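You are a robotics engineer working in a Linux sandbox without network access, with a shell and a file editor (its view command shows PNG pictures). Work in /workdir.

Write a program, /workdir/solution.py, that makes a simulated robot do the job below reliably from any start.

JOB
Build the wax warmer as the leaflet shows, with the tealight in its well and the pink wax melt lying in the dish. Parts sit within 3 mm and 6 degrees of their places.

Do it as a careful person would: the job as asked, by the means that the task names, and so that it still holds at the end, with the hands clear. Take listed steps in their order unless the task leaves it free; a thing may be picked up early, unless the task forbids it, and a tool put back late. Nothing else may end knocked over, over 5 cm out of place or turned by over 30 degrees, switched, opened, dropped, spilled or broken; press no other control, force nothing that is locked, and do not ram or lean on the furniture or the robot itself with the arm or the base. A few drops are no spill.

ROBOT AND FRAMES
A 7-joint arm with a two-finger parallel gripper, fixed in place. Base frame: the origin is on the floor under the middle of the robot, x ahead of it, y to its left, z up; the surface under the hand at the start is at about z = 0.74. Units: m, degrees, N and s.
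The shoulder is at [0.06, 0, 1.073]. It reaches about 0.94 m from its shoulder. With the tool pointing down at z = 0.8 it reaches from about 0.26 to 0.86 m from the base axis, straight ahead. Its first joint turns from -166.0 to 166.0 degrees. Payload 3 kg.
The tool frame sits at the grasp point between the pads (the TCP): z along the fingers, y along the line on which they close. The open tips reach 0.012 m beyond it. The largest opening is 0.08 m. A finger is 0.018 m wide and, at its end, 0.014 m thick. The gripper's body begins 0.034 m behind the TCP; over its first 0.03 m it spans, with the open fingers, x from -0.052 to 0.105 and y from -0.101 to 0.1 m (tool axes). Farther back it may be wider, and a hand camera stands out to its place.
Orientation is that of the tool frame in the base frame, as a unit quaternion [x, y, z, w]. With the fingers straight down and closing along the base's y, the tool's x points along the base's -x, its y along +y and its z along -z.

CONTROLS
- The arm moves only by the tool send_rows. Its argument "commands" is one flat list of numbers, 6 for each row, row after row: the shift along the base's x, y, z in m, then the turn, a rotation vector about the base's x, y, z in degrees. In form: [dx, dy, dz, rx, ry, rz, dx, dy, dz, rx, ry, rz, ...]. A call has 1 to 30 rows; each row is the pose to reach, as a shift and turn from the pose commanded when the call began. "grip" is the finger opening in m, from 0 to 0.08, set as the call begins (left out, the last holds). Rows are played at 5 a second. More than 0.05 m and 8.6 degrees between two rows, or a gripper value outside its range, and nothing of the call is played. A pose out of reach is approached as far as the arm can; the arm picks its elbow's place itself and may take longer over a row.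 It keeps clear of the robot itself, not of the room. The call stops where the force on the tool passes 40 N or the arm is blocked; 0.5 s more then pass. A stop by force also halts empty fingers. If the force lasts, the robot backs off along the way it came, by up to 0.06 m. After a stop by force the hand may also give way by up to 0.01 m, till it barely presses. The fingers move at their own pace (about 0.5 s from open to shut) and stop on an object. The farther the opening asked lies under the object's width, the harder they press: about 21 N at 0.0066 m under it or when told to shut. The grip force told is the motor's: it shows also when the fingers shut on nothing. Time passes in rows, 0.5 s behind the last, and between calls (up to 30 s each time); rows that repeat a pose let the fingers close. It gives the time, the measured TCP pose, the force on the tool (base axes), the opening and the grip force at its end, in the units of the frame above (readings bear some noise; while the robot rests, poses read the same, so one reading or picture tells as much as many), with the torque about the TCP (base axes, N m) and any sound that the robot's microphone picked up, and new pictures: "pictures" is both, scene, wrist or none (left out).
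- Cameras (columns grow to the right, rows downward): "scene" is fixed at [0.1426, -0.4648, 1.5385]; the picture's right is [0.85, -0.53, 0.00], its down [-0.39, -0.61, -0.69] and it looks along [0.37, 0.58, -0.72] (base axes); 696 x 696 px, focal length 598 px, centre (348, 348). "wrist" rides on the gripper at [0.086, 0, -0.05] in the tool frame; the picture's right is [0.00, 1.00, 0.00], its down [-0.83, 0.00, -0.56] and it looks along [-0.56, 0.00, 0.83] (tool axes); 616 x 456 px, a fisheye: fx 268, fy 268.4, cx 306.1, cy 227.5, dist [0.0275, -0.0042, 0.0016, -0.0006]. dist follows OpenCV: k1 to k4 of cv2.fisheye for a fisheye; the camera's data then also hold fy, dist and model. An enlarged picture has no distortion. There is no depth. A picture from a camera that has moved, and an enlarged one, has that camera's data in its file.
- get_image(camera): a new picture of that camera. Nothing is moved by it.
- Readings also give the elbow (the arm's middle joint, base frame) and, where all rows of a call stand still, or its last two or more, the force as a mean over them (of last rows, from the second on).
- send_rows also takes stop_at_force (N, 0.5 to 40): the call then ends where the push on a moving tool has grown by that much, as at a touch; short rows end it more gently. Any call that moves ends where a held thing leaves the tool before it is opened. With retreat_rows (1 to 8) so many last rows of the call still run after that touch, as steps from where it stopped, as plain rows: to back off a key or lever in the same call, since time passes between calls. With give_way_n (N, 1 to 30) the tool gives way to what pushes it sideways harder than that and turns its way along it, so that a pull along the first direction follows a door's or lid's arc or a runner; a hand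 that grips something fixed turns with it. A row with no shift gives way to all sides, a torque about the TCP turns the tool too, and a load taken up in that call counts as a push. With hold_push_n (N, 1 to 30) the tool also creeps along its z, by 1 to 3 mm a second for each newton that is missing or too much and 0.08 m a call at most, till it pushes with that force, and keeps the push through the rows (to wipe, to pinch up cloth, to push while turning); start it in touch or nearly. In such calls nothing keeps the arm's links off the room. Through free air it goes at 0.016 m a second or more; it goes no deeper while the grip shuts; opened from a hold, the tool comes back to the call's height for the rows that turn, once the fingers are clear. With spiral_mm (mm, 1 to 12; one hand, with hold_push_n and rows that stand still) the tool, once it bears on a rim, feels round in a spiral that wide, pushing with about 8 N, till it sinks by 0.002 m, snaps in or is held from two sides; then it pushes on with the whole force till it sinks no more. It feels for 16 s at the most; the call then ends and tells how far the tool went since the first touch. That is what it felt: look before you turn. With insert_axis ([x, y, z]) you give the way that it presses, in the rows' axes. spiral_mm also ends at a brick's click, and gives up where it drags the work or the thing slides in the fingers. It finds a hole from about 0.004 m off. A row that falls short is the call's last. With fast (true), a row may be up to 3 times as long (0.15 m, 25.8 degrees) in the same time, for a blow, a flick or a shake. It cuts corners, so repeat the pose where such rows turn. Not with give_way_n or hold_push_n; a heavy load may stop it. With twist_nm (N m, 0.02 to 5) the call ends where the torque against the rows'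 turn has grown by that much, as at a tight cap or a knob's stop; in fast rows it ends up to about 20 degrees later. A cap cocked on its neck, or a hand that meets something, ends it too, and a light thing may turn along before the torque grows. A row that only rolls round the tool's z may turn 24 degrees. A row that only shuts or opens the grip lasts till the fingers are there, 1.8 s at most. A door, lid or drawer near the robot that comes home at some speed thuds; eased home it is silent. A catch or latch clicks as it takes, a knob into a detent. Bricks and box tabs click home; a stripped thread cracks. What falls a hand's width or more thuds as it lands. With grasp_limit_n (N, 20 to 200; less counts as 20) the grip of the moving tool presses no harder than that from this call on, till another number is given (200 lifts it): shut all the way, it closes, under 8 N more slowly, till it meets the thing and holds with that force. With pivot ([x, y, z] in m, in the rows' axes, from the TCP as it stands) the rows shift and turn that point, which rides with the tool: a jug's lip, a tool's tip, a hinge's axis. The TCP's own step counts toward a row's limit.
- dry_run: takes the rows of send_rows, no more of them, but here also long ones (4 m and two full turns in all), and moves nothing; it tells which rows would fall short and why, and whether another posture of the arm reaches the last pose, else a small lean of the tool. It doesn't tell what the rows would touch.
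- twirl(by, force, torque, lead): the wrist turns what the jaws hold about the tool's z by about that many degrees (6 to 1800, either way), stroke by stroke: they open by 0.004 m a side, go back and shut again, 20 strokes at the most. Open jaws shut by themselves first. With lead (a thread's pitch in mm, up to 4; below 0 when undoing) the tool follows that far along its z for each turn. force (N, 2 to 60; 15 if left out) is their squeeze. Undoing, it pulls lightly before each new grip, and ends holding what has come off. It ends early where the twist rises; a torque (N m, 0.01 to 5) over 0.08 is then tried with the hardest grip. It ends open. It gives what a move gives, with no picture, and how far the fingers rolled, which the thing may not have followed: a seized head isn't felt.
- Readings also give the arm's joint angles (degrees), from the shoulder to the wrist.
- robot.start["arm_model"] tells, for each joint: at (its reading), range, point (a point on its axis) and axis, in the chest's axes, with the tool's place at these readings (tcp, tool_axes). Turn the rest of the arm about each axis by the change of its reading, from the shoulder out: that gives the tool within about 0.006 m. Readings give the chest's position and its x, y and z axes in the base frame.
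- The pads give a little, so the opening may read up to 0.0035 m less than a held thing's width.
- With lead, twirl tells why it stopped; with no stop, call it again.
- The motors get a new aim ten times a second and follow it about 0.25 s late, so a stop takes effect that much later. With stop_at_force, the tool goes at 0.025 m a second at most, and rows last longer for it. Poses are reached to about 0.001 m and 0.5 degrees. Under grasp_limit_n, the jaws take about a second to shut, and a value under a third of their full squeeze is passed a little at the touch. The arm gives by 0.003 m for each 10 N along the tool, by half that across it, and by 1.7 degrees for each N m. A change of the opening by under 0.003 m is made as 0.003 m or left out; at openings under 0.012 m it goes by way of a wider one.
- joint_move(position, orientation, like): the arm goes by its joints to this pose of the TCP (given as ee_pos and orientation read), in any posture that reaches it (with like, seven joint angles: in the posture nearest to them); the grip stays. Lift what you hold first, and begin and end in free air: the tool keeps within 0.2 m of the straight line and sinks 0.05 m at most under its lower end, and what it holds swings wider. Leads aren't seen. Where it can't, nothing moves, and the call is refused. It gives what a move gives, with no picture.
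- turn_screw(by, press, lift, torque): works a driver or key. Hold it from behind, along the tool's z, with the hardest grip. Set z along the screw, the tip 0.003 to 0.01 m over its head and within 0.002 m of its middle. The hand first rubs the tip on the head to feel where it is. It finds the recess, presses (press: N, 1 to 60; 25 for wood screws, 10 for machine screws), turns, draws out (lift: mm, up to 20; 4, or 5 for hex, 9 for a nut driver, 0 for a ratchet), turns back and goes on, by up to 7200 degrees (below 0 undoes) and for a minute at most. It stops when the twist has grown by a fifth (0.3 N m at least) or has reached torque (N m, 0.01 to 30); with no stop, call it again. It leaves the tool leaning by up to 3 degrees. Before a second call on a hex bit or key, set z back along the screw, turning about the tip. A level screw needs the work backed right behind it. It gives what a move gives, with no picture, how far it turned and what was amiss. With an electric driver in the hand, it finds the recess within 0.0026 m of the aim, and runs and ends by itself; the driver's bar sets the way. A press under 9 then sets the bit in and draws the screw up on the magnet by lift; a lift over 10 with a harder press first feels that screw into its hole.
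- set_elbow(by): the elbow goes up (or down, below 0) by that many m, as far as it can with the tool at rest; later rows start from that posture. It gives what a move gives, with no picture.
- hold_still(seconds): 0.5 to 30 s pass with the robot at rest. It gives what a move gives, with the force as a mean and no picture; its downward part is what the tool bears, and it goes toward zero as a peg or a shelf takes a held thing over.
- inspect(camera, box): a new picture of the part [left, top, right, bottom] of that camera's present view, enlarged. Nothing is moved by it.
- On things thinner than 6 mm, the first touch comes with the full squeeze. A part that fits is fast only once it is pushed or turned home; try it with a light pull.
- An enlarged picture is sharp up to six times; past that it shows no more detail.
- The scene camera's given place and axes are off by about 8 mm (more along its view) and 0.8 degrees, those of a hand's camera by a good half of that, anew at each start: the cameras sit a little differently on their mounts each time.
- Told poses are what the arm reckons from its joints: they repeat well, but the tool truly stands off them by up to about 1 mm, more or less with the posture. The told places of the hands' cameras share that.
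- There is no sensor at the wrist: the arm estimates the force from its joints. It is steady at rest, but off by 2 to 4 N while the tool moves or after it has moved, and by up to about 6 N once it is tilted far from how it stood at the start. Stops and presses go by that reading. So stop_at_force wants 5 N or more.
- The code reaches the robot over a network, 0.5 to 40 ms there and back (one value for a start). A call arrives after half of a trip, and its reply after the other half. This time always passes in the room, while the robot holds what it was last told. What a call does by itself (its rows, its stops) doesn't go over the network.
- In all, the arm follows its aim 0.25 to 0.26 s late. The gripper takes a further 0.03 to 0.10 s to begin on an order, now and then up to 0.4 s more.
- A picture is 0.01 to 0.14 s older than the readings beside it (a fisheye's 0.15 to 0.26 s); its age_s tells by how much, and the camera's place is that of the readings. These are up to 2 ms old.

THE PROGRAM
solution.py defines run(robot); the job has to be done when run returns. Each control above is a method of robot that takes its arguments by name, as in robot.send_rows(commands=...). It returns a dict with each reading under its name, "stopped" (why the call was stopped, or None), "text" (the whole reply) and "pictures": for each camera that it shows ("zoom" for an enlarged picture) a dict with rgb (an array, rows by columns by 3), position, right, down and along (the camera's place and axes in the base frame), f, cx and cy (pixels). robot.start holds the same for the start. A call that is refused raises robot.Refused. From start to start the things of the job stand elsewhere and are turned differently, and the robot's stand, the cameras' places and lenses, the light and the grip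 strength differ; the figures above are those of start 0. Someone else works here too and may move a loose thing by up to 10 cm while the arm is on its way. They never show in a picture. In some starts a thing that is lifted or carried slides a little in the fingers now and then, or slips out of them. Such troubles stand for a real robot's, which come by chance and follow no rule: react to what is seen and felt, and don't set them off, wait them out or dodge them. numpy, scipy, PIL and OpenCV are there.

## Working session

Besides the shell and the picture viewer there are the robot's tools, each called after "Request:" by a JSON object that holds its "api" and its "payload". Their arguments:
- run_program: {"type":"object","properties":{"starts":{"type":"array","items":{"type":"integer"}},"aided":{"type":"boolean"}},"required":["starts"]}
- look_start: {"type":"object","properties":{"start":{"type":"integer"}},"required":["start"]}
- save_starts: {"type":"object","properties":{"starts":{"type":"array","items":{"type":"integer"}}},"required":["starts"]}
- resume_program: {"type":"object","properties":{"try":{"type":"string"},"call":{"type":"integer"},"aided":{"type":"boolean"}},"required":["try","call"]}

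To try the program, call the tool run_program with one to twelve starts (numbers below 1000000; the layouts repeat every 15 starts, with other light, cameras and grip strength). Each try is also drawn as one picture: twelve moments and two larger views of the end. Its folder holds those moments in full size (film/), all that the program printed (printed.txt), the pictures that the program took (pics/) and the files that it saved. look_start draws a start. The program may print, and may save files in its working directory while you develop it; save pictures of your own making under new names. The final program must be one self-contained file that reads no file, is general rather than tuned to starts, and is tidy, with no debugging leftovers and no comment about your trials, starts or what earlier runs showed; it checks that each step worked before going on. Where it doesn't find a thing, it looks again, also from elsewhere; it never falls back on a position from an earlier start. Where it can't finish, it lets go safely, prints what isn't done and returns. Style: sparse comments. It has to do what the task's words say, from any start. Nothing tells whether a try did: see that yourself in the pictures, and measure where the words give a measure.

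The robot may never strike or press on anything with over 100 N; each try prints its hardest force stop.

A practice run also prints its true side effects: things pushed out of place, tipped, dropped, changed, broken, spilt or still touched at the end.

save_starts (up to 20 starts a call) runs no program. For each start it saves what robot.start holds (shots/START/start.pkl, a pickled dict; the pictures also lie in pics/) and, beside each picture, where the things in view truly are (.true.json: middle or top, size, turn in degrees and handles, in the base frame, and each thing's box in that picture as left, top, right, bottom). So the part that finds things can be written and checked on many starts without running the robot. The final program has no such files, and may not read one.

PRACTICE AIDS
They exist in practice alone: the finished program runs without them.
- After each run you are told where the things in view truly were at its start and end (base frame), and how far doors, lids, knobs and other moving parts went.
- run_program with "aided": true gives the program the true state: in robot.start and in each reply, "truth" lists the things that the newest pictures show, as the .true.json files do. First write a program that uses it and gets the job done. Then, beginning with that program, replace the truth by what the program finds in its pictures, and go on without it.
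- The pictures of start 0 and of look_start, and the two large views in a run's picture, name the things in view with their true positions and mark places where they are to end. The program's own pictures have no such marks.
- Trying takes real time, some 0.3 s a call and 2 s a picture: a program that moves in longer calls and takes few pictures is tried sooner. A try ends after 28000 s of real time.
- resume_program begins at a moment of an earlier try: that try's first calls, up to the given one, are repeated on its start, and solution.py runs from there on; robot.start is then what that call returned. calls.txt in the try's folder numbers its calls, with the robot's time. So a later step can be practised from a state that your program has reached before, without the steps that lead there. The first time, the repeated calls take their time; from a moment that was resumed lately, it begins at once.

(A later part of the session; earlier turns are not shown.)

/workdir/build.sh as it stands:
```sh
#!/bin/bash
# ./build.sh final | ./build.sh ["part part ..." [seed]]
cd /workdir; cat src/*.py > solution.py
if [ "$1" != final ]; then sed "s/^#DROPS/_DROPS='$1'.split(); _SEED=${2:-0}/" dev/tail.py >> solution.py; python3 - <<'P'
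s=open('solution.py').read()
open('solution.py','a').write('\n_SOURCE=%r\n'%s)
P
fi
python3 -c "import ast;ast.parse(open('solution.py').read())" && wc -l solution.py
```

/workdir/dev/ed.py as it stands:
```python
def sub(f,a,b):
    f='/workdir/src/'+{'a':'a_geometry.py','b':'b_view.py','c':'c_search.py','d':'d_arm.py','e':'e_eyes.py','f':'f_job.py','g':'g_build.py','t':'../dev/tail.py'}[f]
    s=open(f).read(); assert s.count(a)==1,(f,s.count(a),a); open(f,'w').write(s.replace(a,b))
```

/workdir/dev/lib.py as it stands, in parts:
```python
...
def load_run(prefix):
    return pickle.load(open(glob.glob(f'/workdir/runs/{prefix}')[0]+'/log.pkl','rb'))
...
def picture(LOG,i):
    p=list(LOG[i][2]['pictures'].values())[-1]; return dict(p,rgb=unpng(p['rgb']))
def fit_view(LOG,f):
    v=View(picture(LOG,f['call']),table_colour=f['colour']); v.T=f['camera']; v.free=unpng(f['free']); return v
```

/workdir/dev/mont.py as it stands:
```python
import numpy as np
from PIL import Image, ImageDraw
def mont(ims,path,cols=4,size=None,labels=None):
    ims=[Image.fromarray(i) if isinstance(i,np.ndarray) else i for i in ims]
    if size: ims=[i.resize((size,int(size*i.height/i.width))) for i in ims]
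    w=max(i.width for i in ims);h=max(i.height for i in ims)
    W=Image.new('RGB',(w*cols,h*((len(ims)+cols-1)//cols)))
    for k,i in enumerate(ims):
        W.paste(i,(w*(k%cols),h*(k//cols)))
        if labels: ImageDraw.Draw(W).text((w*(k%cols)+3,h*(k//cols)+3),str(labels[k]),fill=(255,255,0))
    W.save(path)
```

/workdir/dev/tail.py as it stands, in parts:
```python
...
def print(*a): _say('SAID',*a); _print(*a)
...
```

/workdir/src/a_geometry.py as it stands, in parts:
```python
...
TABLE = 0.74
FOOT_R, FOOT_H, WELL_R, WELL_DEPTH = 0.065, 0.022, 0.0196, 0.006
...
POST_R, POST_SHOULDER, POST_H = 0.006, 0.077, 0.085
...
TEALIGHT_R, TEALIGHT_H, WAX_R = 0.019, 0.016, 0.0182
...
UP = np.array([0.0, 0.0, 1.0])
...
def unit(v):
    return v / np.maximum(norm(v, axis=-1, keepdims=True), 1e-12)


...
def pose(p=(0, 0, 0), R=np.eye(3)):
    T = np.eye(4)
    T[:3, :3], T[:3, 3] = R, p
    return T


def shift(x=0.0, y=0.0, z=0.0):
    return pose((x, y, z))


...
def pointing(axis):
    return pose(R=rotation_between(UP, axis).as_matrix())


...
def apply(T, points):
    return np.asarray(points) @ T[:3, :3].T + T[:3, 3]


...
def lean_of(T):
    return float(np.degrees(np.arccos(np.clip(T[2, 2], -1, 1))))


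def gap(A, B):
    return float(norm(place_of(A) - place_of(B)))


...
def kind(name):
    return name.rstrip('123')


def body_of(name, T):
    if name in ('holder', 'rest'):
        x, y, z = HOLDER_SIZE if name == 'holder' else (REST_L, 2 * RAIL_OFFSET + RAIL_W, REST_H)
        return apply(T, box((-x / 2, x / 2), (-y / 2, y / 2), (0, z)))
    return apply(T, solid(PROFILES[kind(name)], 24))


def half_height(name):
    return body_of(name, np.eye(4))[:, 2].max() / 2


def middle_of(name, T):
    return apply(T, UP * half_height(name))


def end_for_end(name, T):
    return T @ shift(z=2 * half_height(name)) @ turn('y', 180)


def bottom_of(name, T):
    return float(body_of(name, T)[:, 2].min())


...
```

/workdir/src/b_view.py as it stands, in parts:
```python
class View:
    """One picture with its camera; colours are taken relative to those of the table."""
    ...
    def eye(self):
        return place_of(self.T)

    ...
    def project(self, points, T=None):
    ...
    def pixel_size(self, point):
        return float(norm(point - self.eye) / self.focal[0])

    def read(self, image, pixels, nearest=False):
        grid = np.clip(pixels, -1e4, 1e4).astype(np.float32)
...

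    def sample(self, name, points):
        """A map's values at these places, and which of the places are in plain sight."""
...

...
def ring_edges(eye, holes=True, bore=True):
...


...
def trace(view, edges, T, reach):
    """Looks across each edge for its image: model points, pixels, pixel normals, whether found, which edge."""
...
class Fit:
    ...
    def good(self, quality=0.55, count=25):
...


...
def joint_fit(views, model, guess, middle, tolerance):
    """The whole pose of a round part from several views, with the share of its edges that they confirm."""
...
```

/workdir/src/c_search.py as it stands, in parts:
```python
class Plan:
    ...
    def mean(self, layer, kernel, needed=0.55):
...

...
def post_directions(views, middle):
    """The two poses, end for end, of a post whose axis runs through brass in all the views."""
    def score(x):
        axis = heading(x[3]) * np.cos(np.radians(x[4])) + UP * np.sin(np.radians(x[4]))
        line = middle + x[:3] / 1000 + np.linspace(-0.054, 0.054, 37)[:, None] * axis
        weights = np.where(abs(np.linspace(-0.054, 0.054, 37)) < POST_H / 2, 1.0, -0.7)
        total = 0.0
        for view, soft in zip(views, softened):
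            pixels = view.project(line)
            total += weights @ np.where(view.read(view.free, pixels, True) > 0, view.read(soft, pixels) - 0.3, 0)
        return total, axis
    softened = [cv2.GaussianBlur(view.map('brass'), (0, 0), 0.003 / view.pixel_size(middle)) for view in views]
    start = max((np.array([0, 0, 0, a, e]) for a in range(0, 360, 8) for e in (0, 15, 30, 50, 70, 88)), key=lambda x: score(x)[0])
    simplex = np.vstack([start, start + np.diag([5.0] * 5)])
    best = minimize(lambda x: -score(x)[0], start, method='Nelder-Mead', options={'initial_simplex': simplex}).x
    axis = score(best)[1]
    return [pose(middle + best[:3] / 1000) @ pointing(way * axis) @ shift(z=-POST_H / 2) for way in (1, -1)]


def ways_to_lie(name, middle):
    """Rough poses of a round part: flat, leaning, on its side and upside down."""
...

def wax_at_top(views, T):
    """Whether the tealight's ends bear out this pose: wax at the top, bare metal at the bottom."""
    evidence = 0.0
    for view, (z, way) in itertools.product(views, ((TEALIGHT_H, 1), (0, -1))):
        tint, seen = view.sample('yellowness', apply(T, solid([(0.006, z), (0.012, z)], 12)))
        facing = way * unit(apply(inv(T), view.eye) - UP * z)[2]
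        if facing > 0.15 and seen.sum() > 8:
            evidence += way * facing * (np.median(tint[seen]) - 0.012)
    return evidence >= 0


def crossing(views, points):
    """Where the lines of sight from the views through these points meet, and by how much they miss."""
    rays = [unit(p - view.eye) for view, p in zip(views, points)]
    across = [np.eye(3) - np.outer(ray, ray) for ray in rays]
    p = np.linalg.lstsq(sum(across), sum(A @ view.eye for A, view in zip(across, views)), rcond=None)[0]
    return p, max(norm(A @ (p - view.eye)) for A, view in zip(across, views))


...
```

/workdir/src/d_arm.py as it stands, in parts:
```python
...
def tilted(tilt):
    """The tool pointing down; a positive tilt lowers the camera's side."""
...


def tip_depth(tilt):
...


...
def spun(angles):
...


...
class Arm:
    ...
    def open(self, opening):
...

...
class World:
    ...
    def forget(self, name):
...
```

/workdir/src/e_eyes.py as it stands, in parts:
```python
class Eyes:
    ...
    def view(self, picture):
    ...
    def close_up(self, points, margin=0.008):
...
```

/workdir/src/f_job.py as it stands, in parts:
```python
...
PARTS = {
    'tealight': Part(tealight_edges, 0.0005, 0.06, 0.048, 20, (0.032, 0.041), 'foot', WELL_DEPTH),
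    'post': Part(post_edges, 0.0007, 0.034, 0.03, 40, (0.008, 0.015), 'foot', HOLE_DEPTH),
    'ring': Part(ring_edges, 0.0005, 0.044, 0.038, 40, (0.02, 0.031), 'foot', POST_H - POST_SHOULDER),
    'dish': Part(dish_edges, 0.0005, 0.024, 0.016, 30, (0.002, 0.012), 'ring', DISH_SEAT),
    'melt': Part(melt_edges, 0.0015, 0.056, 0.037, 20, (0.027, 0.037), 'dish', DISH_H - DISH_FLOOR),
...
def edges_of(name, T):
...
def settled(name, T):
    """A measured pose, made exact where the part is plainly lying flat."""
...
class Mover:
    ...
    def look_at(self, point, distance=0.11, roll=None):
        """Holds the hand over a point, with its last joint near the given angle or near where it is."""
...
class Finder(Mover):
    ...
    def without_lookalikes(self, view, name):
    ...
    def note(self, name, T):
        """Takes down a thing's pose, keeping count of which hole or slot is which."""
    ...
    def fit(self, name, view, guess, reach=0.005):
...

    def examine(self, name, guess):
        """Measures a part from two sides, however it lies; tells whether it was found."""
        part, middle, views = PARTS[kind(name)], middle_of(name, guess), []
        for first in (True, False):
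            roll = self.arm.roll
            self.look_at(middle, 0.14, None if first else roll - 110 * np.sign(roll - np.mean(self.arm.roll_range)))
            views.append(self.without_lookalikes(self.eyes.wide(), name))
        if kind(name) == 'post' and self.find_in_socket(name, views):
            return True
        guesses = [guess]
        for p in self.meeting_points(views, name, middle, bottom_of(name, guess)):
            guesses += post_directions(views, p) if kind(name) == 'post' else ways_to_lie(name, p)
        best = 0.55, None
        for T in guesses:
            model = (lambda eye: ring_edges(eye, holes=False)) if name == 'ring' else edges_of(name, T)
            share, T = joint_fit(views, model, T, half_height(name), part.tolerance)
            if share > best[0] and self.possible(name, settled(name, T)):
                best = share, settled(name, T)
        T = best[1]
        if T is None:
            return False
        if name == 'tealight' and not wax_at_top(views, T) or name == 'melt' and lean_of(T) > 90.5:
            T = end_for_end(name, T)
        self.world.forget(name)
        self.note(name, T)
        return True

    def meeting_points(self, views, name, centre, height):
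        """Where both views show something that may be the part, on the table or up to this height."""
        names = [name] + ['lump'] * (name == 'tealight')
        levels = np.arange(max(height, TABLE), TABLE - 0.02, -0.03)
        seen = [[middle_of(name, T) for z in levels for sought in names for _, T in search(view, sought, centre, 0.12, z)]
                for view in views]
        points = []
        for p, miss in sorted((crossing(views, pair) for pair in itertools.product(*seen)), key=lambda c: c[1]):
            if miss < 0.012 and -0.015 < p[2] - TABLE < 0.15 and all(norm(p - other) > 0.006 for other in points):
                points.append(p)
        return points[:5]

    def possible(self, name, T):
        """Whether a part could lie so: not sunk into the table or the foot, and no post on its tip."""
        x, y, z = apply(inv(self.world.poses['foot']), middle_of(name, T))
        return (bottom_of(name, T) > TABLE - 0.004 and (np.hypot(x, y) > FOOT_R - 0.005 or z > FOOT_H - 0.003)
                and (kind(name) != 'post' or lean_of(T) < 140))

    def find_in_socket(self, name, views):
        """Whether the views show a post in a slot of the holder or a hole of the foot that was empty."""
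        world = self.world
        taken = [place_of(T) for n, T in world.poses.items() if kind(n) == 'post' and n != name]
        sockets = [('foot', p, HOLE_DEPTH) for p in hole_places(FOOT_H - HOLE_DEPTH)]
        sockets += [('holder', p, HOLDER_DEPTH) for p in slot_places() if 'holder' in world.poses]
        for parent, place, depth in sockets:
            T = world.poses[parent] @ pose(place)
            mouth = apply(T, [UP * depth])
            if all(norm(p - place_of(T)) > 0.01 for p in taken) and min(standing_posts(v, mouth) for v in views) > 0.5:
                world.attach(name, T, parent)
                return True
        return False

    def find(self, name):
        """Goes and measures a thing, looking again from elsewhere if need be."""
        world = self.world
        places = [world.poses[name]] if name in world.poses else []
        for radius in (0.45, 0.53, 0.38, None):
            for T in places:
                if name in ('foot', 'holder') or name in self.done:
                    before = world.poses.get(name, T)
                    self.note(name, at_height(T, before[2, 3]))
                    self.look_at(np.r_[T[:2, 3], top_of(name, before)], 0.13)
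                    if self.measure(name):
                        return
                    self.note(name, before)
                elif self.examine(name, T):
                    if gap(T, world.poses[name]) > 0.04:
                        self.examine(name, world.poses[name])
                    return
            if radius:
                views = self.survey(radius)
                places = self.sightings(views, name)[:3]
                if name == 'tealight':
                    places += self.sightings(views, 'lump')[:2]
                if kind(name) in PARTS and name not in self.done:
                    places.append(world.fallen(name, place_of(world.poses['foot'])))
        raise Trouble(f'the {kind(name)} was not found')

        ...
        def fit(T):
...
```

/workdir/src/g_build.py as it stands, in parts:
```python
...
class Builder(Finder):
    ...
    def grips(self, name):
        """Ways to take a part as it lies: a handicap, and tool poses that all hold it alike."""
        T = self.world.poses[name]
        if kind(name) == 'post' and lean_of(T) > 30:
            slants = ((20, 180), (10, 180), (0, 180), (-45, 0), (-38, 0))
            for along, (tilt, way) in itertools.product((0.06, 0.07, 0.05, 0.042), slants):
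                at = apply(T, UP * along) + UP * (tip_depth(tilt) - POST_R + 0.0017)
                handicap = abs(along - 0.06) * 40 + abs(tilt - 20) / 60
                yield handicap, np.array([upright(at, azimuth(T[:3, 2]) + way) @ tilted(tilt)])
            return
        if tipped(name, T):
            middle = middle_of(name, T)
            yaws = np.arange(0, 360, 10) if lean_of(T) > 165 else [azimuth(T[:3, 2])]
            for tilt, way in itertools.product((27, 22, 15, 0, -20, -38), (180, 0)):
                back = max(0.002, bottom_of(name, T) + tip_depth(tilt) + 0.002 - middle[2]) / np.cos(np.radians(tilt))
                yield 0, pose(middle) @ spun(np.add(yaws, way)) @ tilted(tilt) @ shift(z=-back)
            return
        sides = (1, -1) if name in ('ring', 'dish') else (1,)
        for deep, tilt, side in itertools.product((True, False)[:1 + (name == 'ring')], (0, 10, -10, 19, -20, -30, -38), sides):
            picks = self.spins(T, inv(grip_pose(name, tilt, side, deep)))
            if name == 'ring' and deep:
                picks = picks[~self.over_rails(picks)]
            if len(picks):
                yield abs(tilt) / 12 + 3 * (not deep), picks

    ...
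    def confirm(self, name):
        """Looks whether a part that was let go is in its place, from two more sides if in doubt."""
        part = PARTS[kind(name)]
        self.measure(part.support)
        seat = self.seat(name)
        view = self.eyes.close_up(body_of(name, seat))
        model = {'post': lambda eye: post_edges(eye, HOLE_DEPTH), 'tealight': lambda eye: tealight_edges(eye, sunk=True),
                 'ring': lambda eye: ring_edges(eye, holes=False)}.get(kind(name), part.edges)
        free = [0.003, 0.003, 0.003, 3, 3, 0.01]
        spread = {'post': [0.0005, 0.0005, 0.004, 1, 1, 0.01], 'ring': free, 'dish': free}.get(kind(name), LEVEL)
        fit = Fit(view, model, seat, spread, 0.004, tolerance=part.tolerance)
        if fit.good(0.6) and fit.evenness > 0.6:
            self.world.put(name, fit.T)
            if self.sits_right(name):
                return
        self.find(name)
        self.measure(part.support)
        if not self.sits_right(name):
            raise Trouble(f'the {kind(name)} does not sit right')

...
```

```bash
cd /workdir; sed -n '/^DROP/,$p' runs/019_start27/trace.txt | grep -E "joint|examined|^    fit" | cut -c1-170 | head -50; python3 - <<'E'
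exec(open('dev/lib.py').read())
def things(c):
    t=c.get('truth'); return [] if not t else (t['things'] if isinstance(t,dict) else t)
ims=[];lab=[]
for r in('019_start27','019_start24'):
    L,F=load_run(r)
    f=[f for f in F if f['name']=='tealight'][0]; v=fit_view(L,f); M=inv(v.told)@v.T
    for i,(n,k,c) in enumerate(L):
        if n in('get_image','inspect') and k['camera']=='wrist' and i>(52 if '27' in r else 30):
            for t in things(c):
                if t['name']=='tealight' and t['centre'][2]<.762:
                    v=View(picture(L,i)); v.T=v.told@M; p=np.array(t['centre'])
                    if norm(p-v.eye)>.25: continue
                    q=v.project(p); s=.04/v.pixel_size(p)
                    im=cv2.warpAffine(picture(L,i)['rgb'],np.array([[100/s,0,100-q[0]*100/s],[0,100/s,100-q[1]*100/s]]),(200,200),flags=cv2.INTER_CUBIC)
                    ims.append(im); lab.append('%s c%d %s t%d'%(r[-2:],i,n[0],t['tilt']))
mont(ims[:32],'a.png',8,200,lab)
E
```

```text
    joint fit33 0.53 [444.8 556.1 750. ] lean 30.8 yaw -0 warmer foot ERR[1.8 0.1 5.9] tilt0
    joint fit45 0.67 [445.  558.9 771. ] lean 149.4 yaw -135 warmer foot ERR[ 1.3 -0.6 13.1] tilt0
    joint fit47 0.72 [446.3 556.6 747.9] lean 6.5 yaw 83 warmer foot ERR[-0.1  0.3  4.9] tilt0
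    joint fit53 0.88 [447.2 557.6 761.8] lean 177.5 yaw -180 warmer foot ERR[0.5 0.3 2.9] tilt0
    examined True [445.  558.9 771. ] lean 149.4 yaw -135
    joint fit55 0.84 [447.2 557.2 761.8] lean 176.7 yaw -134 warmer foot ERR[0.5 0.6 2.8] tilt0
    joint fit69 0.55 [444.2 556.  765.2] lean 152.5 yaw -149 warmer foot ERR[0.4 0.9 7.1] tilt0
    joint fit71 0.53 [446.7 556.2 764.3] lean 163.5 yaw -118 warmer foot ERR[0.8 1.2 5.6] tilt0
    joint fit73 0.53 [446.6 556.1 764.4] lean 163.0 yaw -94 warmer foot ERR[0.7 1.2 5.7] tilt0
    joint fit79 0.84 [447.2 557.2 761.8] lean 176.8 yaw 180 warmer foot ERR[0.5 0.6 2.8] tilt0
    examined False 
    joint fit81 0.84 [447.5 557.  761.8] lean 176.9 yaw -135 warmer foot ERR[0.8 0.3 2.8] tilt0
    joint fit97 0.54 [447.1 555.9 764.4] lean 163.6 yaw -117 warmer foot ERR[1.  1.  5.8] tilt0
    joint fit99 0.52 [447.  555.9 764.2] lean 162.8 yaw -97 warmer foot ERR[0.9 1.1 5.6] tilt0
    joint fit105 0.83 [447.5 557.  761.8] lean 177.4 yaw 180 warmer foot ERR[0.7 0.3 2.8] tilt0
    examined False 
    joint fit123 0.60 [299.1 780.  757.7] lean 88.4 yaw 72 tealight ERR[ 0.5  1.6 -1. ] tilt90
    joint fit125 0.67 [301.  779.4 757.8] lean 88.6 yaw 26 tealight ERR[ 2.2  1.1 -1. ] tilt90
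    examined True [305.4 794.8 759. ] lean 90.0 yaw -106
    fit133 @60 fit tealight zoom q0.79 e0.70 n101 [303.3 795.  758.6] lean 90.0 yaw -103 d[-2.1  0.2 -0.4] ERR[ 0.1  1.3 -0.4] tilt90 x5
    fit138 @62 fit tealight zoom q0.77 e0.76 n96 [303.3 795.7 758.5] lean 90.0 yaw 65 d[-0.   0.7 -0.1] ERR[ 0.   2.  -0.5] tilt90 x5
    joint fit145 0.58 [589.9 466.5 740.7] lean 13.6 yaw 1 tealight ERR[3.1 0.1 0.4] tilt180
    joint fit147 0.52 [584.5 465.8 743. ] lean 21.5 yaw -0 tealight ERR[ 2.5 -1.1  2.5] tilt180
    joint fit153 0.57 [589.8 466.4 740.6] lean 13.4 yaw -92 tealight ERR[3.1 0.  0.4] tilt180
    joint fit157 0.62 [585.3 467.  755.5] lean 166.8 yaw -152 tealight ERR[ 1.5  1.3 -0.3] tilt180
    joint fit159 0.70 [585.4 466.3 755.3] lean 166.4 yaw -119 tealight ERR[ 2.3 -1.1 -0.5] tilt180
    joint fit167 0.68 [585.6 466.7 754.2] lean 169.3 yaw -180 tealight ERR[ 2.  -0.7 -1.6] tilt180
    examined True [589.9 466.5 740.7] lean 13.6 yaw 1
    fit170 @79 fit tealight zoom q0.58 e0.68 n57 [587.3 466.5 741.4] lean 13.6 yaw -8 d[-3.9 -0.1 -0. ] ERR[0.7 0.4 1.2] tilt180 x5
    joint fit190 0.62 [585.5 466.6 755.4] lean 168.6 yaw -116 tealight ERR[ 2.1 -0.3 -0.5] tilt180
    joint fit192 0.73 [585.6 466.8 754.9] lean 172.2 yaw -94 tealight ERR[ 1.7 -0.2 -1. ] tilt180
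    joint fit198 0.78 [585.4 467.5 753.7] lean 177.7 yaw 180 tealight ERR[ 0.8  0.4 -2.3] tilt180
    examined True [585.8 467.4 740. ] lean 0.0 yaw -9
    fit203 @85 fit tealight zoom q0.87 e0.91 n85 [585.7 467.5 740. ] lean 0.1 yaw -9 d[ 3.9 -0.6  0. ] ERR[0.7 0.5 0. ] tilt180 x5
    fit205 @87 fit tealight zoom q0.80 e0.86 n78 [585.4 467.2 740. ] lean 0.1 yaw -9 d[-0.3 -0.3 -0. ] ERR[0.4 0.2 0. ] tilt180 x5
    fit210 @93 fit foot zoom q0.93 e0.95 n125 [447.4 557.3 740. ] lean 0.0 yaw 40 d[-0.1  0.1  0. ] ERR[0.4 0.3 0. ] tilt0 x5
    fit215 @94 measure_load tealight wide q0.59 e0.65 n41 [446.1 558.1 793.3] lean 3.0 yaw 1 inhand d[-0.2  0.8 -1.2] r[-2.8 -0.7  0. ] ERR[-0.7 -0.3  1.3] tilt180 TRUE[-
    fit219 @98 fit foot zoom q0.90 e0.94 n113 [447.4 557.2 740.1] lean 0.0 yaw 40 d[ 0.1 -0.1  0.1] ERR[0.4 0.2 0.1] tilt0 x5
    fit224 @99 measure_load tealight wide q0.67 e0.74 n47 [446.2 557.2 772.5] lean 1.4 yaw 1 inhand d[ 0.7  0.3 -2.1] r[-1.1 -0.8 -0. ] ERR[-0.7 -1.   1.5] tilt180 TRUE[-
    fit228 @105 fit foot zoom q0.92 e0.96 n141 [447.5 557.1 740. ] lean 0.0 yaw 40 d[ 0.1 -0.  -0.1] ERR[0.5 0.1 0. ] tilt0 x5
    fit233 @106 confirm tealight zoom q0.68 e0.68 n49 [447.5 556.7 756. ] lean 0.0 yaw 41 d[ 0.1 -0.4  0. ] ERR[ 0.5 -0.3  0. ] tilt180
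```

View /workdir/a.png

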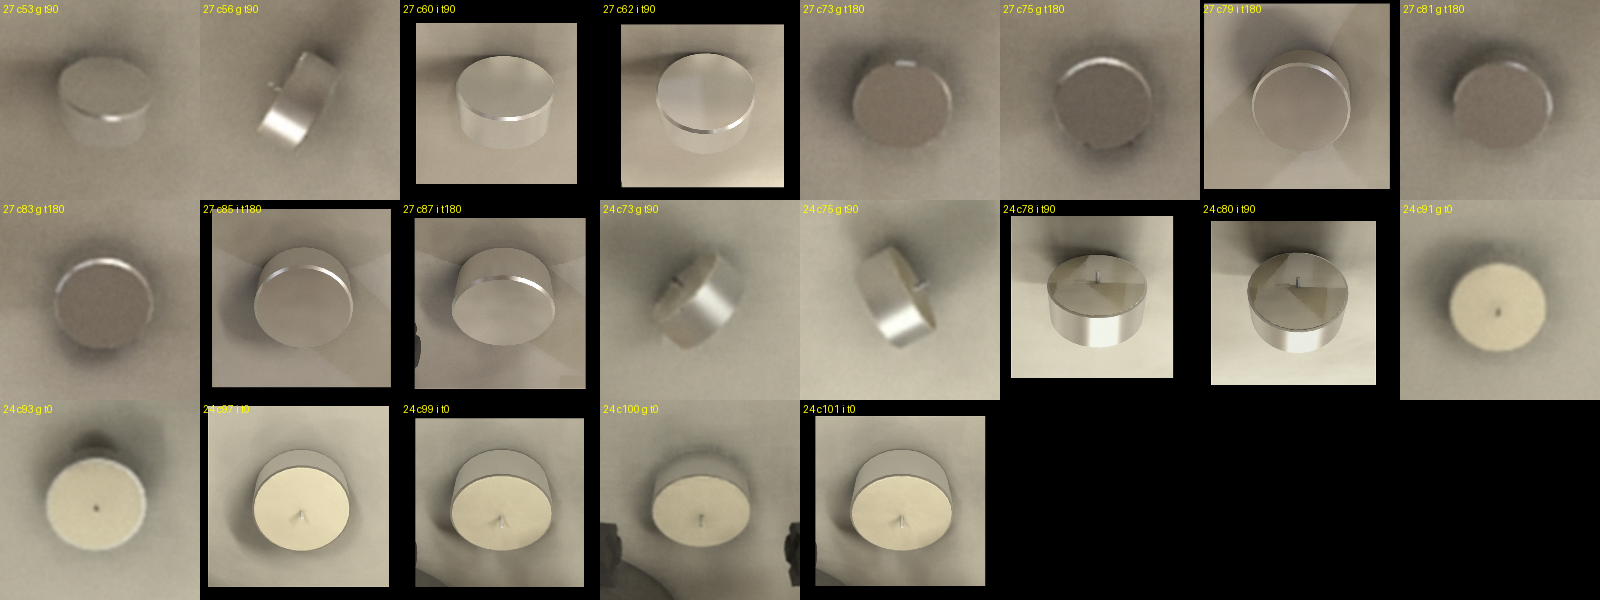

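```bash
cd /workdir; cat > /tmp/t1.py <<'E'
exec(open('dev/lib.py').read())
def things(c):
    t=c.get('truth'); return [] if not t else (t['things'] if isinstance(t,dict) else t)
def wick(view,p):
    right,down=view.T[:3,0],view.T[:3,1]
    u=np.arange(-0.006,0.0061,0.0002)
    patch,seen=view.sample('light',p+u[None,:,None]*right+u[:,None,None]*down)
    patch=cv2.GaussianBlur(patch,(0,0),1.5)
    k=cv2.getStructuringElement(cv2.MORPH_ELLIPSE,(13,13))
    thin=cv2.morphologyEx(patch,cv2.MORPH_CLOSE,k)-cv2.morphologyEx(patch,cv2.MORPH_OPEN,k)
    return thin[13:-13,13:-13].max()
for r in sorted(glob.glob('runs/01[04689]_*')):
    try: L,F=load_run(r[5:])
    except Exception: continue
    out={0:[],90:[],180:[]}; seen=set()
    for f in F:
        if f['name']=='tealight' and L[f['call']][0]=='inspect' and f['call'] not in seen and f['truth'] and f['q']>.5:
            seen.add(f['call']); v=fit_view(L,f); T=f['T']
            if v.eye[2]>.84 and apply(inv(T),v.eye)[2]<0: T=end_for_end('tealight',T)
            out[90*round(f['truth']['tilt']/90)].append('%.0f'%(1e3*wick(v,apply(T,UP*(TEALIGHT_H+.001)))))
    print(r[5:],' | '.join(' '.join(o) for o in out.values()))
E
python3 /tmp/t1.py
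```

```text
010_start10 206 321 294 158 |  | 
010_start11 313 299 204 |  | 
010_start12 303 233 226 |  | 
010_start13 242 245 262 |  | 
010_start14 325 326 308 |  | 
010_start6 372 427 306 |  | 
010_start8 187 258 191 231 192 |  | 
010_start9 127 144 184 |  | 
014_start1 277 290 269 |  | 
014_start14 339 280 296 |  | 
014_start15 234 194 192 |  | 
014_start16 279 305 223 |  | 
014_start17 272 235 245 |  | 
014_start18 236 236 307 |  | 
014_start19 213 218 251 |  | 
014_start20 251 94 304 |  | 
016_start18 247 236 413 |  | 
016_start21 197 329 281 |  | 
016_start22 220 181 237 |  | 
016_start23 205 236 259 |  | 
018_start24 170 227 |  | 
018_start25 338 374 |  | 
018_start26 349 315 308 248 245 |  | 
018_start27 307 217 |  | 
019_start24 156 164 190 229 204 283 | 295 353 | 
019_start25 334 379 283 389 258 | 126 164 | 6 10
019_start27 241 198 | 6 9 | 7 7 8 4
```

```bash
cd /workdir; cat > /tmp/e.py <<'E'
exec(open('dev/ed.py').read())
s=open('src/c_search.py').read()
a=s.index("def wax_at_top"); b=s.index("def crossing")
s=s[:a]+'''def wick_shows(views, T):
    """Above zero if a wick shows at this end of the tealight, below if it is bare, zero if it is hidden."""
    wick, steps = apply(T, UP * (TEALIGHT_H + 0.001)), np.arange(-0.006, 0.0061, 0.0002)
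    brush = cv2.getStructuringElement(cv2.MORPH_ELLIPSE, (13, 13))
    marks = []
    for view in views:
        patch, seen = view.sample('light', wick + steps[:, None] * view.T[:3, 0] + steps[:, None, None] * view.T[:3, 1])
        if seen.all() and unit(view.eye - wick) @ T[:3, 2] > 0.1:
            patch = cv2.GaussianBlur(patch, (0, 0), 1.5)
            thin = cv2.morphologyEx(patch, cv2.MORPH_CLOSE, brush) - cv2.morphologyEx(patch, cv2.MORPH_OPEN, brush)
            marks.append(thin[13:-13, 13:-13].max() - 0.05)
    return max(marks, default=0.0)


'''+s[b:]
open('src/c_search.py','w').write(s)
s=open('src/f_job.py').read()
a=s.index("    def examine("); b=s.index("    def meeting_points")
s=s[:a]+'''    def examine(self, name, guess):
        """Looks for a part near the guess, however it lies, then measures it closely; tells whether it was found."""
        views = self.two_views(name, guess, self.eyes.wide)
        if kind(name) == 'post' and self.find_in_socket(name, views):
            return True
        middles = self.meeting_points(views, name, middle_of(name, guess), bottom_of(name, guess))
        share, T = max([self.best_pose(name, views, [guess])] + [self.best_pose(name, views, [], p) for p in middles],
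                       key=lambda found: found[0])
        if share < 0.45:
            return False
        views = self.two_views(name, T, lambda: self.eyes.close_up(body_of(name, T), 0.015))
        share, T = self.best_pose(name, views, [T], middle_of(name, T))
        if share < 0.58:
            return False
        other = end_for_end(name, T)
        if name == 'tealight' and wick_shows(views, other) > wick_shows(views, T) or name == 'melt' and lean_of(T) > 91:
            T = other
        self.world.forget(name)
        self.note(name, T)
        return True

    def two_views(self, name, T, look):
        views = []
        for first in (True, False):
            roll = self.arm.roll
            self.look_at(middle_of(name, T), 0.14, None if first else roll - 110 * np.sign(roll - np.mean(self.arm.roll_range)))
            views.append(self.without_lookalikes(look(), name))
        return views

    def best_pose(self, name, views, guesses, middle=None):
        """The pose that suits the views best, from these guesses and from all ways to lie about a middle."""
        if middle is not None:
            guesses = guesses + (post_directions(views, middle) if kind(name) == 'post' else ways_to_lie(name, middle))
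        fits = [joint_fit(views, (lambda eye: ring_edges(eye, holes=False)) if name == 'ring' else edges_of(name, T),
                          T, half_height(name), PARTS[kind(name)].tolerance) for T in guesses]
        share, T = max(fits, key=lambda fit: fit[0])
        T = settled(name, T)
        x, y, z = apply(inv(self.world.poses['foot']), middle_of(name, T))
        sunk = bottom_of(name, T) < TABLE - 0.004 or np.hypot(x, y) < FOOT_R - 0.005 and z < FOOT_H - 0.003
        return 0.0 if sunk else share, T

'''+s[b:]
a=s.index("    def possible("); b=s.index("    def find_in_socket")
s=s[:a]+s[b:]
open('src/f_job.py','w').write(s)
sub('f','''                    if gap(T, world.poses[name]) > 0.04:
                        self.examine(name, world.poses[name])
''','')
sub('c','''    """The two poses, end for end, of a post whose axis runs through brass in all the views."""''','''    """The poses, end for end but not tip down, of a post whose axis runs through brass in all the views."""''')
sub('c','''    return [pose(middle + best[:3] / 1000) @ pointing(way * axis) @ shift(z=-POST_H / 2) for way in (1, -1)]''',
'''    return [pose(middle + best[:3] / 1000) @ pointing(way * axis) @ shift(z=-POST_H / 2)
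            for way in (1, -1) if way * axis[2] > -0.77]''')
sub('g','''        if fit.good(0.6) and fit.evenness > 0.6:''','''        if fit.good(0.6) and fit.evenness > 0.6 and (name != 'tealight' or wick_shows([view], fit.T) > 0):''')
sub('g','''            for tilt, way in itertools.product((27, 22, 15, 0, -20, -38), (180, 0)):
                back = max(0.002, bottom_of(name, T) + tip_depth(tilt) + 0.002 - middle[2]) / np.cos(np.radians(tilt))
                yield 0, pose(middle) @ spun(np.add(yaws, way)) @ tilted(tilt) @ shift(z=-back)''',
'''            for tips, tilt, way in itertools.product((0.002, 0.008), (27, 22, 15, 0, -20, -38), (180, 0)):
                above = max(0.002, bottom_of(name, T) + tips + tip_depth(tilt) - middle[2])
                reach = tilted(tilt) @ shift(z=-above / np.cos(np.radians(tilt)))
                yield tips * 500, pose(middle) @ spun(np.add(yaws, way)) @ reach''')
E
python3 /tmp/e.py; ./build.sh "tealight tealight tealight stop_post1" 1; grep -n "Hemmed" -B12 runs/019_start24/trace.txt | grep -E "examined|take_stock|leaflet|^[0-9]*-    \{" ; grep "^    {" runs/019_start24/trace.txt
```

```text
2124 solution.py
58-    examined True [270.6 576.7 756. ] lean 180.0 yaw 95
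65-    examined True [271.2 577.1 755.3] lean 171.9 yaw -180
    {'foot': [381, 533, 740], 'holder': [319, 724, 740], 'post1': [358, 701, 746], 'post2': [319, 724, 746], 'post3': [280, 746, 746]} leaflet [526.4 757.3 740. ] lean 0.0 yaw -43
    {'foot': [398, 540, 739], 'holder': [320, 722, 740], 'post1': [359, 699, 746], 'post2': [320, 722, 746], 'post3': [281, 744, 746], 'tealight': [268, 572, 740], 'ring': [533, 415, 752], 'dish': [694, 330, 740], 'melt': [454, 739, 740]} leaflet [526.5 751.2 740. ] lean 0.0 yaw -43
```

Request:
{"api": "run_program", "payload": {"starts": [27,28,29,30], "aided": true}}

```text
start 27: the program ran to its end; ended at 250 s after 137 calls; force stops 0; side effects: none; picture: runs/020_start27/film.png
truly, at the start (base frame, m): warmer foot middle [0.447, 0.557, 0.751], turned -50.0 degrees; brass post middle [0.194, 0.696, 0.788], turned -28.0 degrees; brass post middle [0.234, 0.674, 0.788], turned -28.0 degrees; brass post middle [0.273, 0.653, 0.788], turned -28.0 degrees; tealight middle [0.291, 0.791, 0.748], turned -128.0 degrees; dish ring middle [0.528, 0.35, 0.755], turned -33.0 degrees; wax dish middle [0.737, 0.375, 0.755], turned -35.0 degrees; wax melt middle [0.348, 0.675, 0.748], turned 25.0 degrees; post holder middle [0.234, 0.674, 0.751], turned -28.0 degrees
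truly, at the end (base frame, m): warmer foot middle [0.447, 0.557, 0.751], turned -50.0 degrees; brass post middle [0.194, 0.696, 0.788], turned -28.0 degrees; brass post middle [0.234, 0.674, 0.788], turned -28.0 degrees; brass post middle [0.273, 0.653, 0.788], turned -28.0 degrees; tealight middle [0.448, 0.557, 0.764], turned -161.0 degrees; dish ring middle [0.528, 0.35, 0.755], turned -33.0 degrees; wax dish middle [0.737, 0.375, 0.755], turned -35.0 degrees; wax melt middle [0.347, 0.674, 0.748], turned 25.0 degrees; ring rest middle [0.528, 0.35, 0.746], turned -53.0 degrees; post holder middle [0.234, 0.674, 0.751], turned -28.0 degrees; leaflet middle [0.656, 0.74, 0.873], turned -56.0 degrees

start 28: the program ran to its end; ended at 114 s after 66 calls; force stops 0; side effects: none; picture: runs/020_start28/film.png
truly, at the start (base frame, m): warmer foot middle [0.626, 0.04, 0.751], turned 165.0 degrees; brass post middle [0.614, 0.291, 0.788], turned -91.0 degrees; brass post middle [0.613, 0.246, 0.788], turned -91.0 degrees; brass post middle [0.611, 0.201, 0.788], turned -91.0 degrees; tealight middle [0.461, 0.01, 0.748], turned -69.0 degrees; dish ring middle [0.525, -0.143, 0.755], turned -85.0 degrees; wax dish middle [0.62, -0.327, 0.755], turned -166.0 degrees; wax melt middle [0.531, 0.176, 0.748], turned -170.0 degrees; ring rest middle [0.525, -0.142, 0.746], turned -105.0 degrees; leaflet middle [0.84, -0.04, 0.873], turned -85.0 degrees
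truly, at the end (base frame, m): warmer foot middle [0.626, 0.04, 0.751], turned 165.0 degrees; brass post middle [0.614, 0.291, 0.788], turned -91.0 degrees; brass post middle [0.613, 0.246, 0.788], turned -91.0 degrees; brass post middle [0.611, 0.201, 0.788], turned -91.0 degrees; tealight middle [0.627, 0.04, 0.764], turned -69.0 degrees; dish ring middle [0.525, -0.143, 0.755], turned -85.0 degrees; wax dish middle [0.62, -0.327, 0.755], turned -166.0 degrees; wax melt middle [0.531, 0.176, 0.748], turned -170.0 degrees; post holder middle [0.613, 0.246, 0.751], turned -91.0 degrees; ring rest middle [0.525, -0.142, 0.746], turned -105.0 degrees; leaflet middle [0.84, -0.04, 0.873], turned -85.0 degrees

start 29: the program ran to its end; ended at 128 s after 79 calls; force stops 0; side effects: none; picture: runs/020_start29/film.png
truly, at the start (base frame, m): warmer foot middle [0.55, 0.093, 0.751], turned 47.0 degrees; brass post middle [0.554, 0.351, 0.788], turned -72.0 degrees; brass post middle [0.568, 0.308, 0.788], turned -72.0 degrees; brass post middle [0.582, 0.266, 0.788], turned -72.0 degrees; tealight middle [0.733, 0.116, 0.748], turned 39.0 degrees; dish ring middle [0.677, -0.133, 0.755], turned -99.0 degrees; wax dish middle [0.837, -0.219, 0.755], turned 2.0 degrees; wax melt middle [0.752, 0.214, 0.748], turned -68.0 degrees; ring rest middle [0.677, -0.133, 0.746], turned -119.0 degrees
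truly, at the end (base frame, m): warmer foot middle [0.55, 0.093, 0.751], turned 47.0 degrees; brass post middle [0.554, 0.351, 0.788], turned -72.0 degrees; brass post middle [0.568, 0.308, 0.788], turned -72.0 degrees; brass post middle [0.582, 0.266, 0.788], turned -72.0 degrees; tealight middle [0.55, 0.093, 0.764], turned 38.0 degrees; dish ring middle [0.677, -0.133, 0.755], turned -99.0 degrees; wax dish middle [0.837, -0.219, 0.755], turned 2.0 degrees; wax melt middle [0.752, 0.214, 0.748], turned -68.0 degrees; post holder middle [0.568, 0.308, 0.751], turned -72.0 degrees; ring rest middle [0.677, -0.133, 0.746], turned -119.0 degrees; leaflet middle [0.924, 0.119, 0.873], turned -91.0 degrees

start 30: the program ran to its end; ended at 194 s after 110 calls; force stops 0; side effects: none; picture: runs/020_start30/film.png
truly, at the start (base frame, m): warmer foot middle [0.61, 0.127, 0.751], turned -4.0 degrees; brass post middle [0.613, 0.352, 0.788], turned -92.0 degrees; brass post middle [0.612, 0.307, 0.788], turned -92.0 degrees; brass post middle [0.61, 0.263, 0.788], turned -92.0 degrees; tealight middle [0.399, 0.253, 0.748], turned -8.0 degrees; dish ring middle [0.54, -0.023, 0.755], turned -88.0 degrees; wax dish middle [0.624, -0.266, 0.755], turned -76.0 degrees; wax melt middle [0.711, 0.236, 0.748], turned -39.0 degrees; ring rest middle [0.54, -0.022, 0.746], turned -108.0 degrees
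truly, at the end (base frame, m): warmer foot middle [0.61, 0.127, 0.751], turned -5.0 degrees; brass post middle [0.613, 0.352, 0.788], turned -92.0 degrees; brass post middle [0.612, 0.307, 0.788], turned -92.0 degrees; brass post middle [0.61, 0.263, 0.788], turned -92.0 degrees; tealight middle [0.611, 0.126, 0.764], turned -54.0 degrees; dish ring middle [0.54, -0.023, 0.755], turned -88.0 degrees; wax dish middle [0.624, -0.266, 0.755], turned -76.0 degrees; wax melt middle [0.711, 0.236, 0.748], turned -39.0 degrees; ring rest middle [0.54, -0.022, 0.746], turned -108.0 degrees; post holder middle [0.612, 0.307, 0.751], turned -92.0 degrees; leaflet middle [0.867, 0.077, 0.873], turned -93.0 degrees
```

```bash
cd /workdir; cat > dev/rec.sh <<'E'
#!/bin/bash
# recovery digest
for d in "$@"; do for r in /workdir/runs/$d*; do echo "== ${r##*/} $(grep ^cpu $r/trace.txt)"; grep -E "MOVED|CRASH|TROUBLE|SAID|DROP|^survey|^put_down|^push_clear|^slide|examined|sound|left the|blocked|confirm.*tilt[1-9]" $r/trace.txt | tail -n +2 | grep -v "Dropped it" | sed 's/  MOVED \(.*\) \[.*\] \(\[.*\]\) [-0-9.]* \(.*\)/  MOVED \1 \2 \3/; s/ on purpose row//; s/    examined/   ex/' | cut -c1-${W:-130} | uniq -c | sed 's/^ *1 //; s/^ *//' | head -${N:-40}; done; done
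E
chmod +x dev/rec.sh; dev/rec.sh 020
```

```text
== 020_start27 cpu 47 calls 134
DROP 17 20
MOVED tealight [0.417, 0.698, 0.748] 169.0 180
ex True [417.4 697.7 756. ] lean 180.0 yaw 104
put_down
MOVED tealight [0.611, 0.506, 0.759] 30.0 90
ex True [614.5 499.2 759. ] lean 90.0 yaw 120
put_down
MOVED tealight [0.583, 0.473, 0.748] 180.0 0
ex True [583.5 473.4 740. ] lean 0.0 yaw -0
DROP 7 10
MOVED tealight [0.456, 0.55, 0.77] -171.0 0
ex True [456.5 550.6 762.2] lean 0.0 yaw -1
== 020_start28 cpu 30 calls 65
DROP 8 11
MOVED tealight [0.614, 0.038, 0.77] -69.0 0
ex True [614.6  37.8 762.5] lean 0.0 yaw 151
== 020_start29 cpu 25 calls 76
DROP 8 11
MOVED tealight [0.556, 0.093, 0.769] 39.0 19
ex True [558.1  93.  762.6] lean 18.8 yaw 93
DROP 5 8
TROUBLE Blocked dropped on purpose
ex True [550.   92.4 756.8] lean 0.0 yaw 154
== 020_start30 cpu 46 calls 105
DROP 12 18
MOVED tealight [0.583, 0.144, 0.77] -34.0 0
ex True [582.8 144.  762.3] lean 0.0 yaw 90
DROP 4 10
MOVED tealight [0.595, 0.136, 0.77] -39.0 0
ex True [595.  136.6 762.4] lean 0.0 yaw -91
DROP 4 10
MOVED tealight [0.599, 0.128, 0.77] -45.0 0
ex True [599.1 128.5 763. ] lean 0.0 yaw -180
```

```bash
cd /workdir; ./build.sh "ring dish melt" 2
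```

```text
2124 solution.py
```

Request:
{"api": "run_program", "payload": {"starts": [26,31,32,33,34,35], "aided": true}}

```text
start 26: the program ran to its end; ended at 345 s after 246 calls; force stops 0; side effects: none; picture: runs/021_start26/film.png
truly, at the start (base frame, m): warmer foot middle [0.469, 0.46, 0.751], turned -60.0 degrees; brass post middle [0.467, 0.631, 0.788], turned -44.0 degrees; brass post middle [0.5, 0.6, 0.788], turned -44.0 degrees; brass post middle [0.532, 0.569, 0.788], turned -44.0 degrees; tealight middle [0.412, 0.786, 0.748], turned -116.0 degrees; dish ring middle [0.62, 0.36, 0.755], turned -42.0 degrees; wax dish middle [0.605, 0.142, 0.755], turned 140.0 degrees; wax melt middle [0.296, 0.423, 0.748], turned -3.0 degrees
truly, at the end (base frame, m): warmer foot middle [0.469, 0.46, 0.751], turned -60.0 degrees; brass post middle [0.493, 0.465, 0.768], turned -4.0 degrees; brass post middle [0.429, 0.483, 0.789], turned -94.0 degrees; brass post middle [0.509, 0.482, 0.789], turned -84.0 degrees; tealight middle [0.468, 0.46, 0.764], turned -15.0 degrees; dish ring middle [0.62, 0.36, 0.755], turned -42.0 degrees; wax dish middle [0.605, 0.142, 0.755], turned 140.0 degrees; wax melt middle [0.296, 0.423, 0.748], turned -3.0 degrees; post holder middle [0.499, 0.6, 0.751], turned -44.0 degrees; ring rest middle [0.62, 0.36, 0.746], turned -62.0 degrees; leaflet middle [0.709, 0.654, 0.873], turned -32.0 degrees
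Stopped: the post cannot be reached. Not set in: post3, ring, dish, melt.

start 31: the program ran to its end; ended at 904 s after 599 calls; force stops 0; side effects: none; picture: runs/021_start31/film.png
truly, at the start (base frame, m): warmer foot middle [0.499, 0.612, 0.751], turned -40.0 degrees; brass post middle [0.31, 0.554, 0.788], turned -24.0 degrees; brass post middle [0.351, 0.536, 0.788], turned -24.0 degrees; brass post middle [0.392, 0.517, 0.788], turned -24.0 degrees; tealight middle [0.281, 0.698, 0.748], turned 176.0 degrees; dish ring middle [0.644, 0.466, 0.755], turned 2.0 degrees; wax dish middle [0.766, 0.357, 0.755], turned 133.0 degrees; wax melt middle [0.256, 0.808, 0.748], turned 23.0 degrees; post holder middle [0.351, 0.536, 0.751], turned -24.0 degrees; ring rest middle [0.644, 0.466, 0.746], turned -18.0 degrees
truly, at the end (base frame, m): warmer foot middle [0.5, 0.612, 0.751], turned -40.0 degrees; brass post middle [0.517, 0.569, 0.79], turned -26.0 degrees; brass post middle [0.454, 0.62, 0.789], turned 5.0 degrees; brass post middle [0.529, 0.647, 0.789], turned -84.0 degrees; tealight middle [0.5, 0.611, 0.764], turned 166.0 degrees; dish ring middle [0.54, 0.57, 0.764], turned 62.0 degrees; wax dish middle [0.766, 0.357, 0.755], turned 133.0 degrees; wax melt middle [0.256, 0.808, 0.748], turned 23.0 degrees; post holder middle [0.351, 0.535, 0.751], turned -24.0 degrees; ring rest middle [0.644, 0.466, 0.746], turned -18.0 degrees; leaflet middle [0.78, 0.734, 0.873], turned -43.0 degrees
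Stopped: the ring was not found. Not set in: ring, dish, melt.

start 32: the program ran to its end; ended at 506 s after 295 calls; force stops 0; side effects: none; picture: runs/021_start32/film.png
truly, at the start (base frame, m): warmer foot middle [0.319, 0.53, 0.751], turned -140.0 degrees; brass post middle [0.271, 0.796, 0.788], turned -50.0 degrees; brass post middle [0.3, 0.762, 0.788], turned -50.0 degrees; brass post middle [0.328, 0.727, 0.788], turned -50.0 degrees; tealight middle [0.184, 0.727, 0.748], turned 137.0 degrees; dish ring middle [0.5, 0.429, 0.755], turned -24.0 degrees; wax dish middle [0.625, 0.303, 0.755], turned -50.0 degrees; wax melt middle [0.382, 0.662, 0.748], turned -135.0 degrees; post holder middle [0.3, 0.762, 0.751], turned -50.0 degrees
truly, at the end (base frame, m): warmer foot middle [0.333, 0.517, 0.751], turned -144.0 degrees; brass post middle [0.287, 0.513, 0.79], turned -103.0 degrees; brass post middle [0.36, 0.479, 0.79], turned -66.0 degrees; brass post middle [0.352, 0.559, 0.789], turned -75.0 degrees; tealight middle [0.332, 0.517, 0.764], turned 123.0 degrees; dish ring middle [0.324, 0.525, 0.834], turned -22.0 degrees; wax dish middle [0.625, 0.303, 0.755], turned -50.0 degrees; wax melt middle [0.382, 0.662, 0.748], turned -135.0 degrees; ring rest middle [0.5, 0.429, 0.746], turned -44.0 degrees; post holder middle [0.301, 0.761, 0.751], turned -51.0 degrees; leaflet middle [0.604, 0.793, 0.873], turned -43.0 degrees
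Stopped: the ring cannot be reached. Not set in: ring, dish, melt.

start 33: the program ran to its end; ended at 412 s after 282 calls; force stops 0; side effects: none; picture: runs/021_start33/film.png
truly, at the start (base frame, m): warmer foot middle [0.566, 0.191, 0.751], turned 132.0 degrees; brass post middle [0.527, 0.426, 0.788], turned -123.0 degrees; brass post middle [0.503, 0.389, 0.788], turned -123.0 degrees; brass post middle [0.478, 0.351, 0.788], turned -123.0 degrees; tealight middle [0.681, 0.488, 0.748], turned -67.0 degrees; dish ring middle [0.609, -0.002, 0.755], turned -74.0 degrees; wax dish middle [0.58, -0.191, 0.755], turned 6.0 degrees; wax melt middle [0.651, 0.32, 0.748], turned 22.0 degrees; post holder middle [0.503, 0.389, 0.751], turned -123.0 degrees
truly, at the end (base frame, m): warmer foot middle [0.566, 0.191, 0.751], turned 132.0 degrees; brass post middle [0.532, 0.16, 0.789], turned -134.0 degrees; brass post middle [0.556, 0.236, 0.789], turned -144.0 degrees; brass post middle [0.61, 0.177, 0.789], turned -143.0 degrees; tealight middle [0.566, 0.19, 0.764], turned -27.0 degrees; dish ring middle [0.566, 0.191, 0.827], turned 12.0 degrees; wax dish middle [0.566, 0.186, 0.841], turned 46.0 degrees; wax melt middle [0.651, 0.32, 0.748], turned 22.0 degrees; ring rest middle [0.604, -0.001, 0.746], turned -95.0 degrees; post holder middle [0.502, 0.389, 0.751], turned -123.0 degrees; leaflet middle [0.891, 0.164, 0.873], turned -90.0 degrees
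Stopped: the dish cannot be reached. Not set in: dish, melt.

start 34: the program ran to its end; ended at 396 s after 247 calls; force stops 0; side effects: none; picture: runs/021_start34/film.png
truly, at the start (base frame, m): warmer foot middle [0.558, 0.088, 0.751], turned -4.0 degrees; brass post middle [0.685, 0.293, 0.788], turned -81.0 degrees; brass post middle [0.692, 0.248, 0.788], turned -81.0 degrees; brass post middle [0.699, 0.204, 0.788], turned -81.0 degrees; tealight middle [0.699, 0.014, 0.748], turned 11.0 degrees; dish ring middle [0.52, -0.07, 0.755], turned -74.0 degrees; wax dish middle [0.609, -0.322, 0.755], turned 98.0 degrees; wax melt middle [0.511, 0.232, 0.748], turned -165.0 degrees; post holder middle [0.692, 0.248, 0.751], turned -81.0 degrees
truly, at the end (base frame, m): warmer foot middle [0.557, 0.088, 0.751], turned -4.0 degrees; brass post middle [0.516, 0.068, 0.79], turned -90.0 degrees; brass post middle [0.561, 0.134, 0.79], turned -50.0 degrees; brass post middle [0.595, 0.062, 0.789], turned -120.0 degrees; tealight middle [0.557, 0.088, 0.764], turned 21.0 degrees; dish ring middle [0.556, 0.085, 0.833], turned -121.0 degrees; wax dish middle [0.609, -0.322, 0.755], turned 98.0 degrees; wax melt middle [0.511, 0.232, 0.748], turned -165.0 degrees; ring rest middle [0.516, -0.069, 0.746], turned -95.0 degrees; post holder middle [0.692, 0.248, 0.751], turned -81.0 degrees; leaflet middle [0.897, 0.02, 0.873], turned -93.0 degrees
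Stopped: the ring cannot be reached. Not set in: ring, dish, melt.

start 35: the program ran to its end; ended at 586 s after 395 calls; force stops 0; side effects: none; picture: runs/021_start35/film.png
truly, at the start (base frame, m): warmer foot middle [0.388, 0.668, 0.751], turned -151.0 degrees; brass post middle [0.168, 0.755, 0.788], turned -30.0 degrees; brass post middle [0.207, 0.732, 0.788], turned -30.0 degrees; brass post middle [0.246, 0.709, 0.788], turned -30.0 degrees; tealight middle [0.327, 0.822, 0.748], turned -170.0 degrees; dish ring middle [0.453, 0.476, 0.755], turned -3.0 degrees; wax dish middle [0.564, 0.293, 0.755], turned -102.0 degrees; wax melt middle [0.27, 0.549, 0.748], turned -54.0 degrees; ring rest middle [0.453, 0.476, 0.746], turned -23.0 degrees
truly, at the end (base frame, m): warmer foot middle [0.388, 0.668, 0.751], turned -151.0 degrees; brass post middle [0.411, 0.628, 0.789], turned -43.0 degrees; brass post middle [0.342, 0.669, 0.789], turned -60.0 degrees; dish ring middle [0.388, 0.668, 0.827], turned 89.0 degrees; wax dish middle [0.388, 0.668, 0.835], turned -23.0 degrees; wax melt middle [0.387, 0.666, 0.841], turned -53.0 degrees; post holder middle [0.207, 0.732, 0.751], turned -30.0 degrees; ring rest middle [0.452, 0.471, 0.746], turned -22.0 degrees; leaflet middle [0.523, 0.906, 0.873], turned -56.0 degrees
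```

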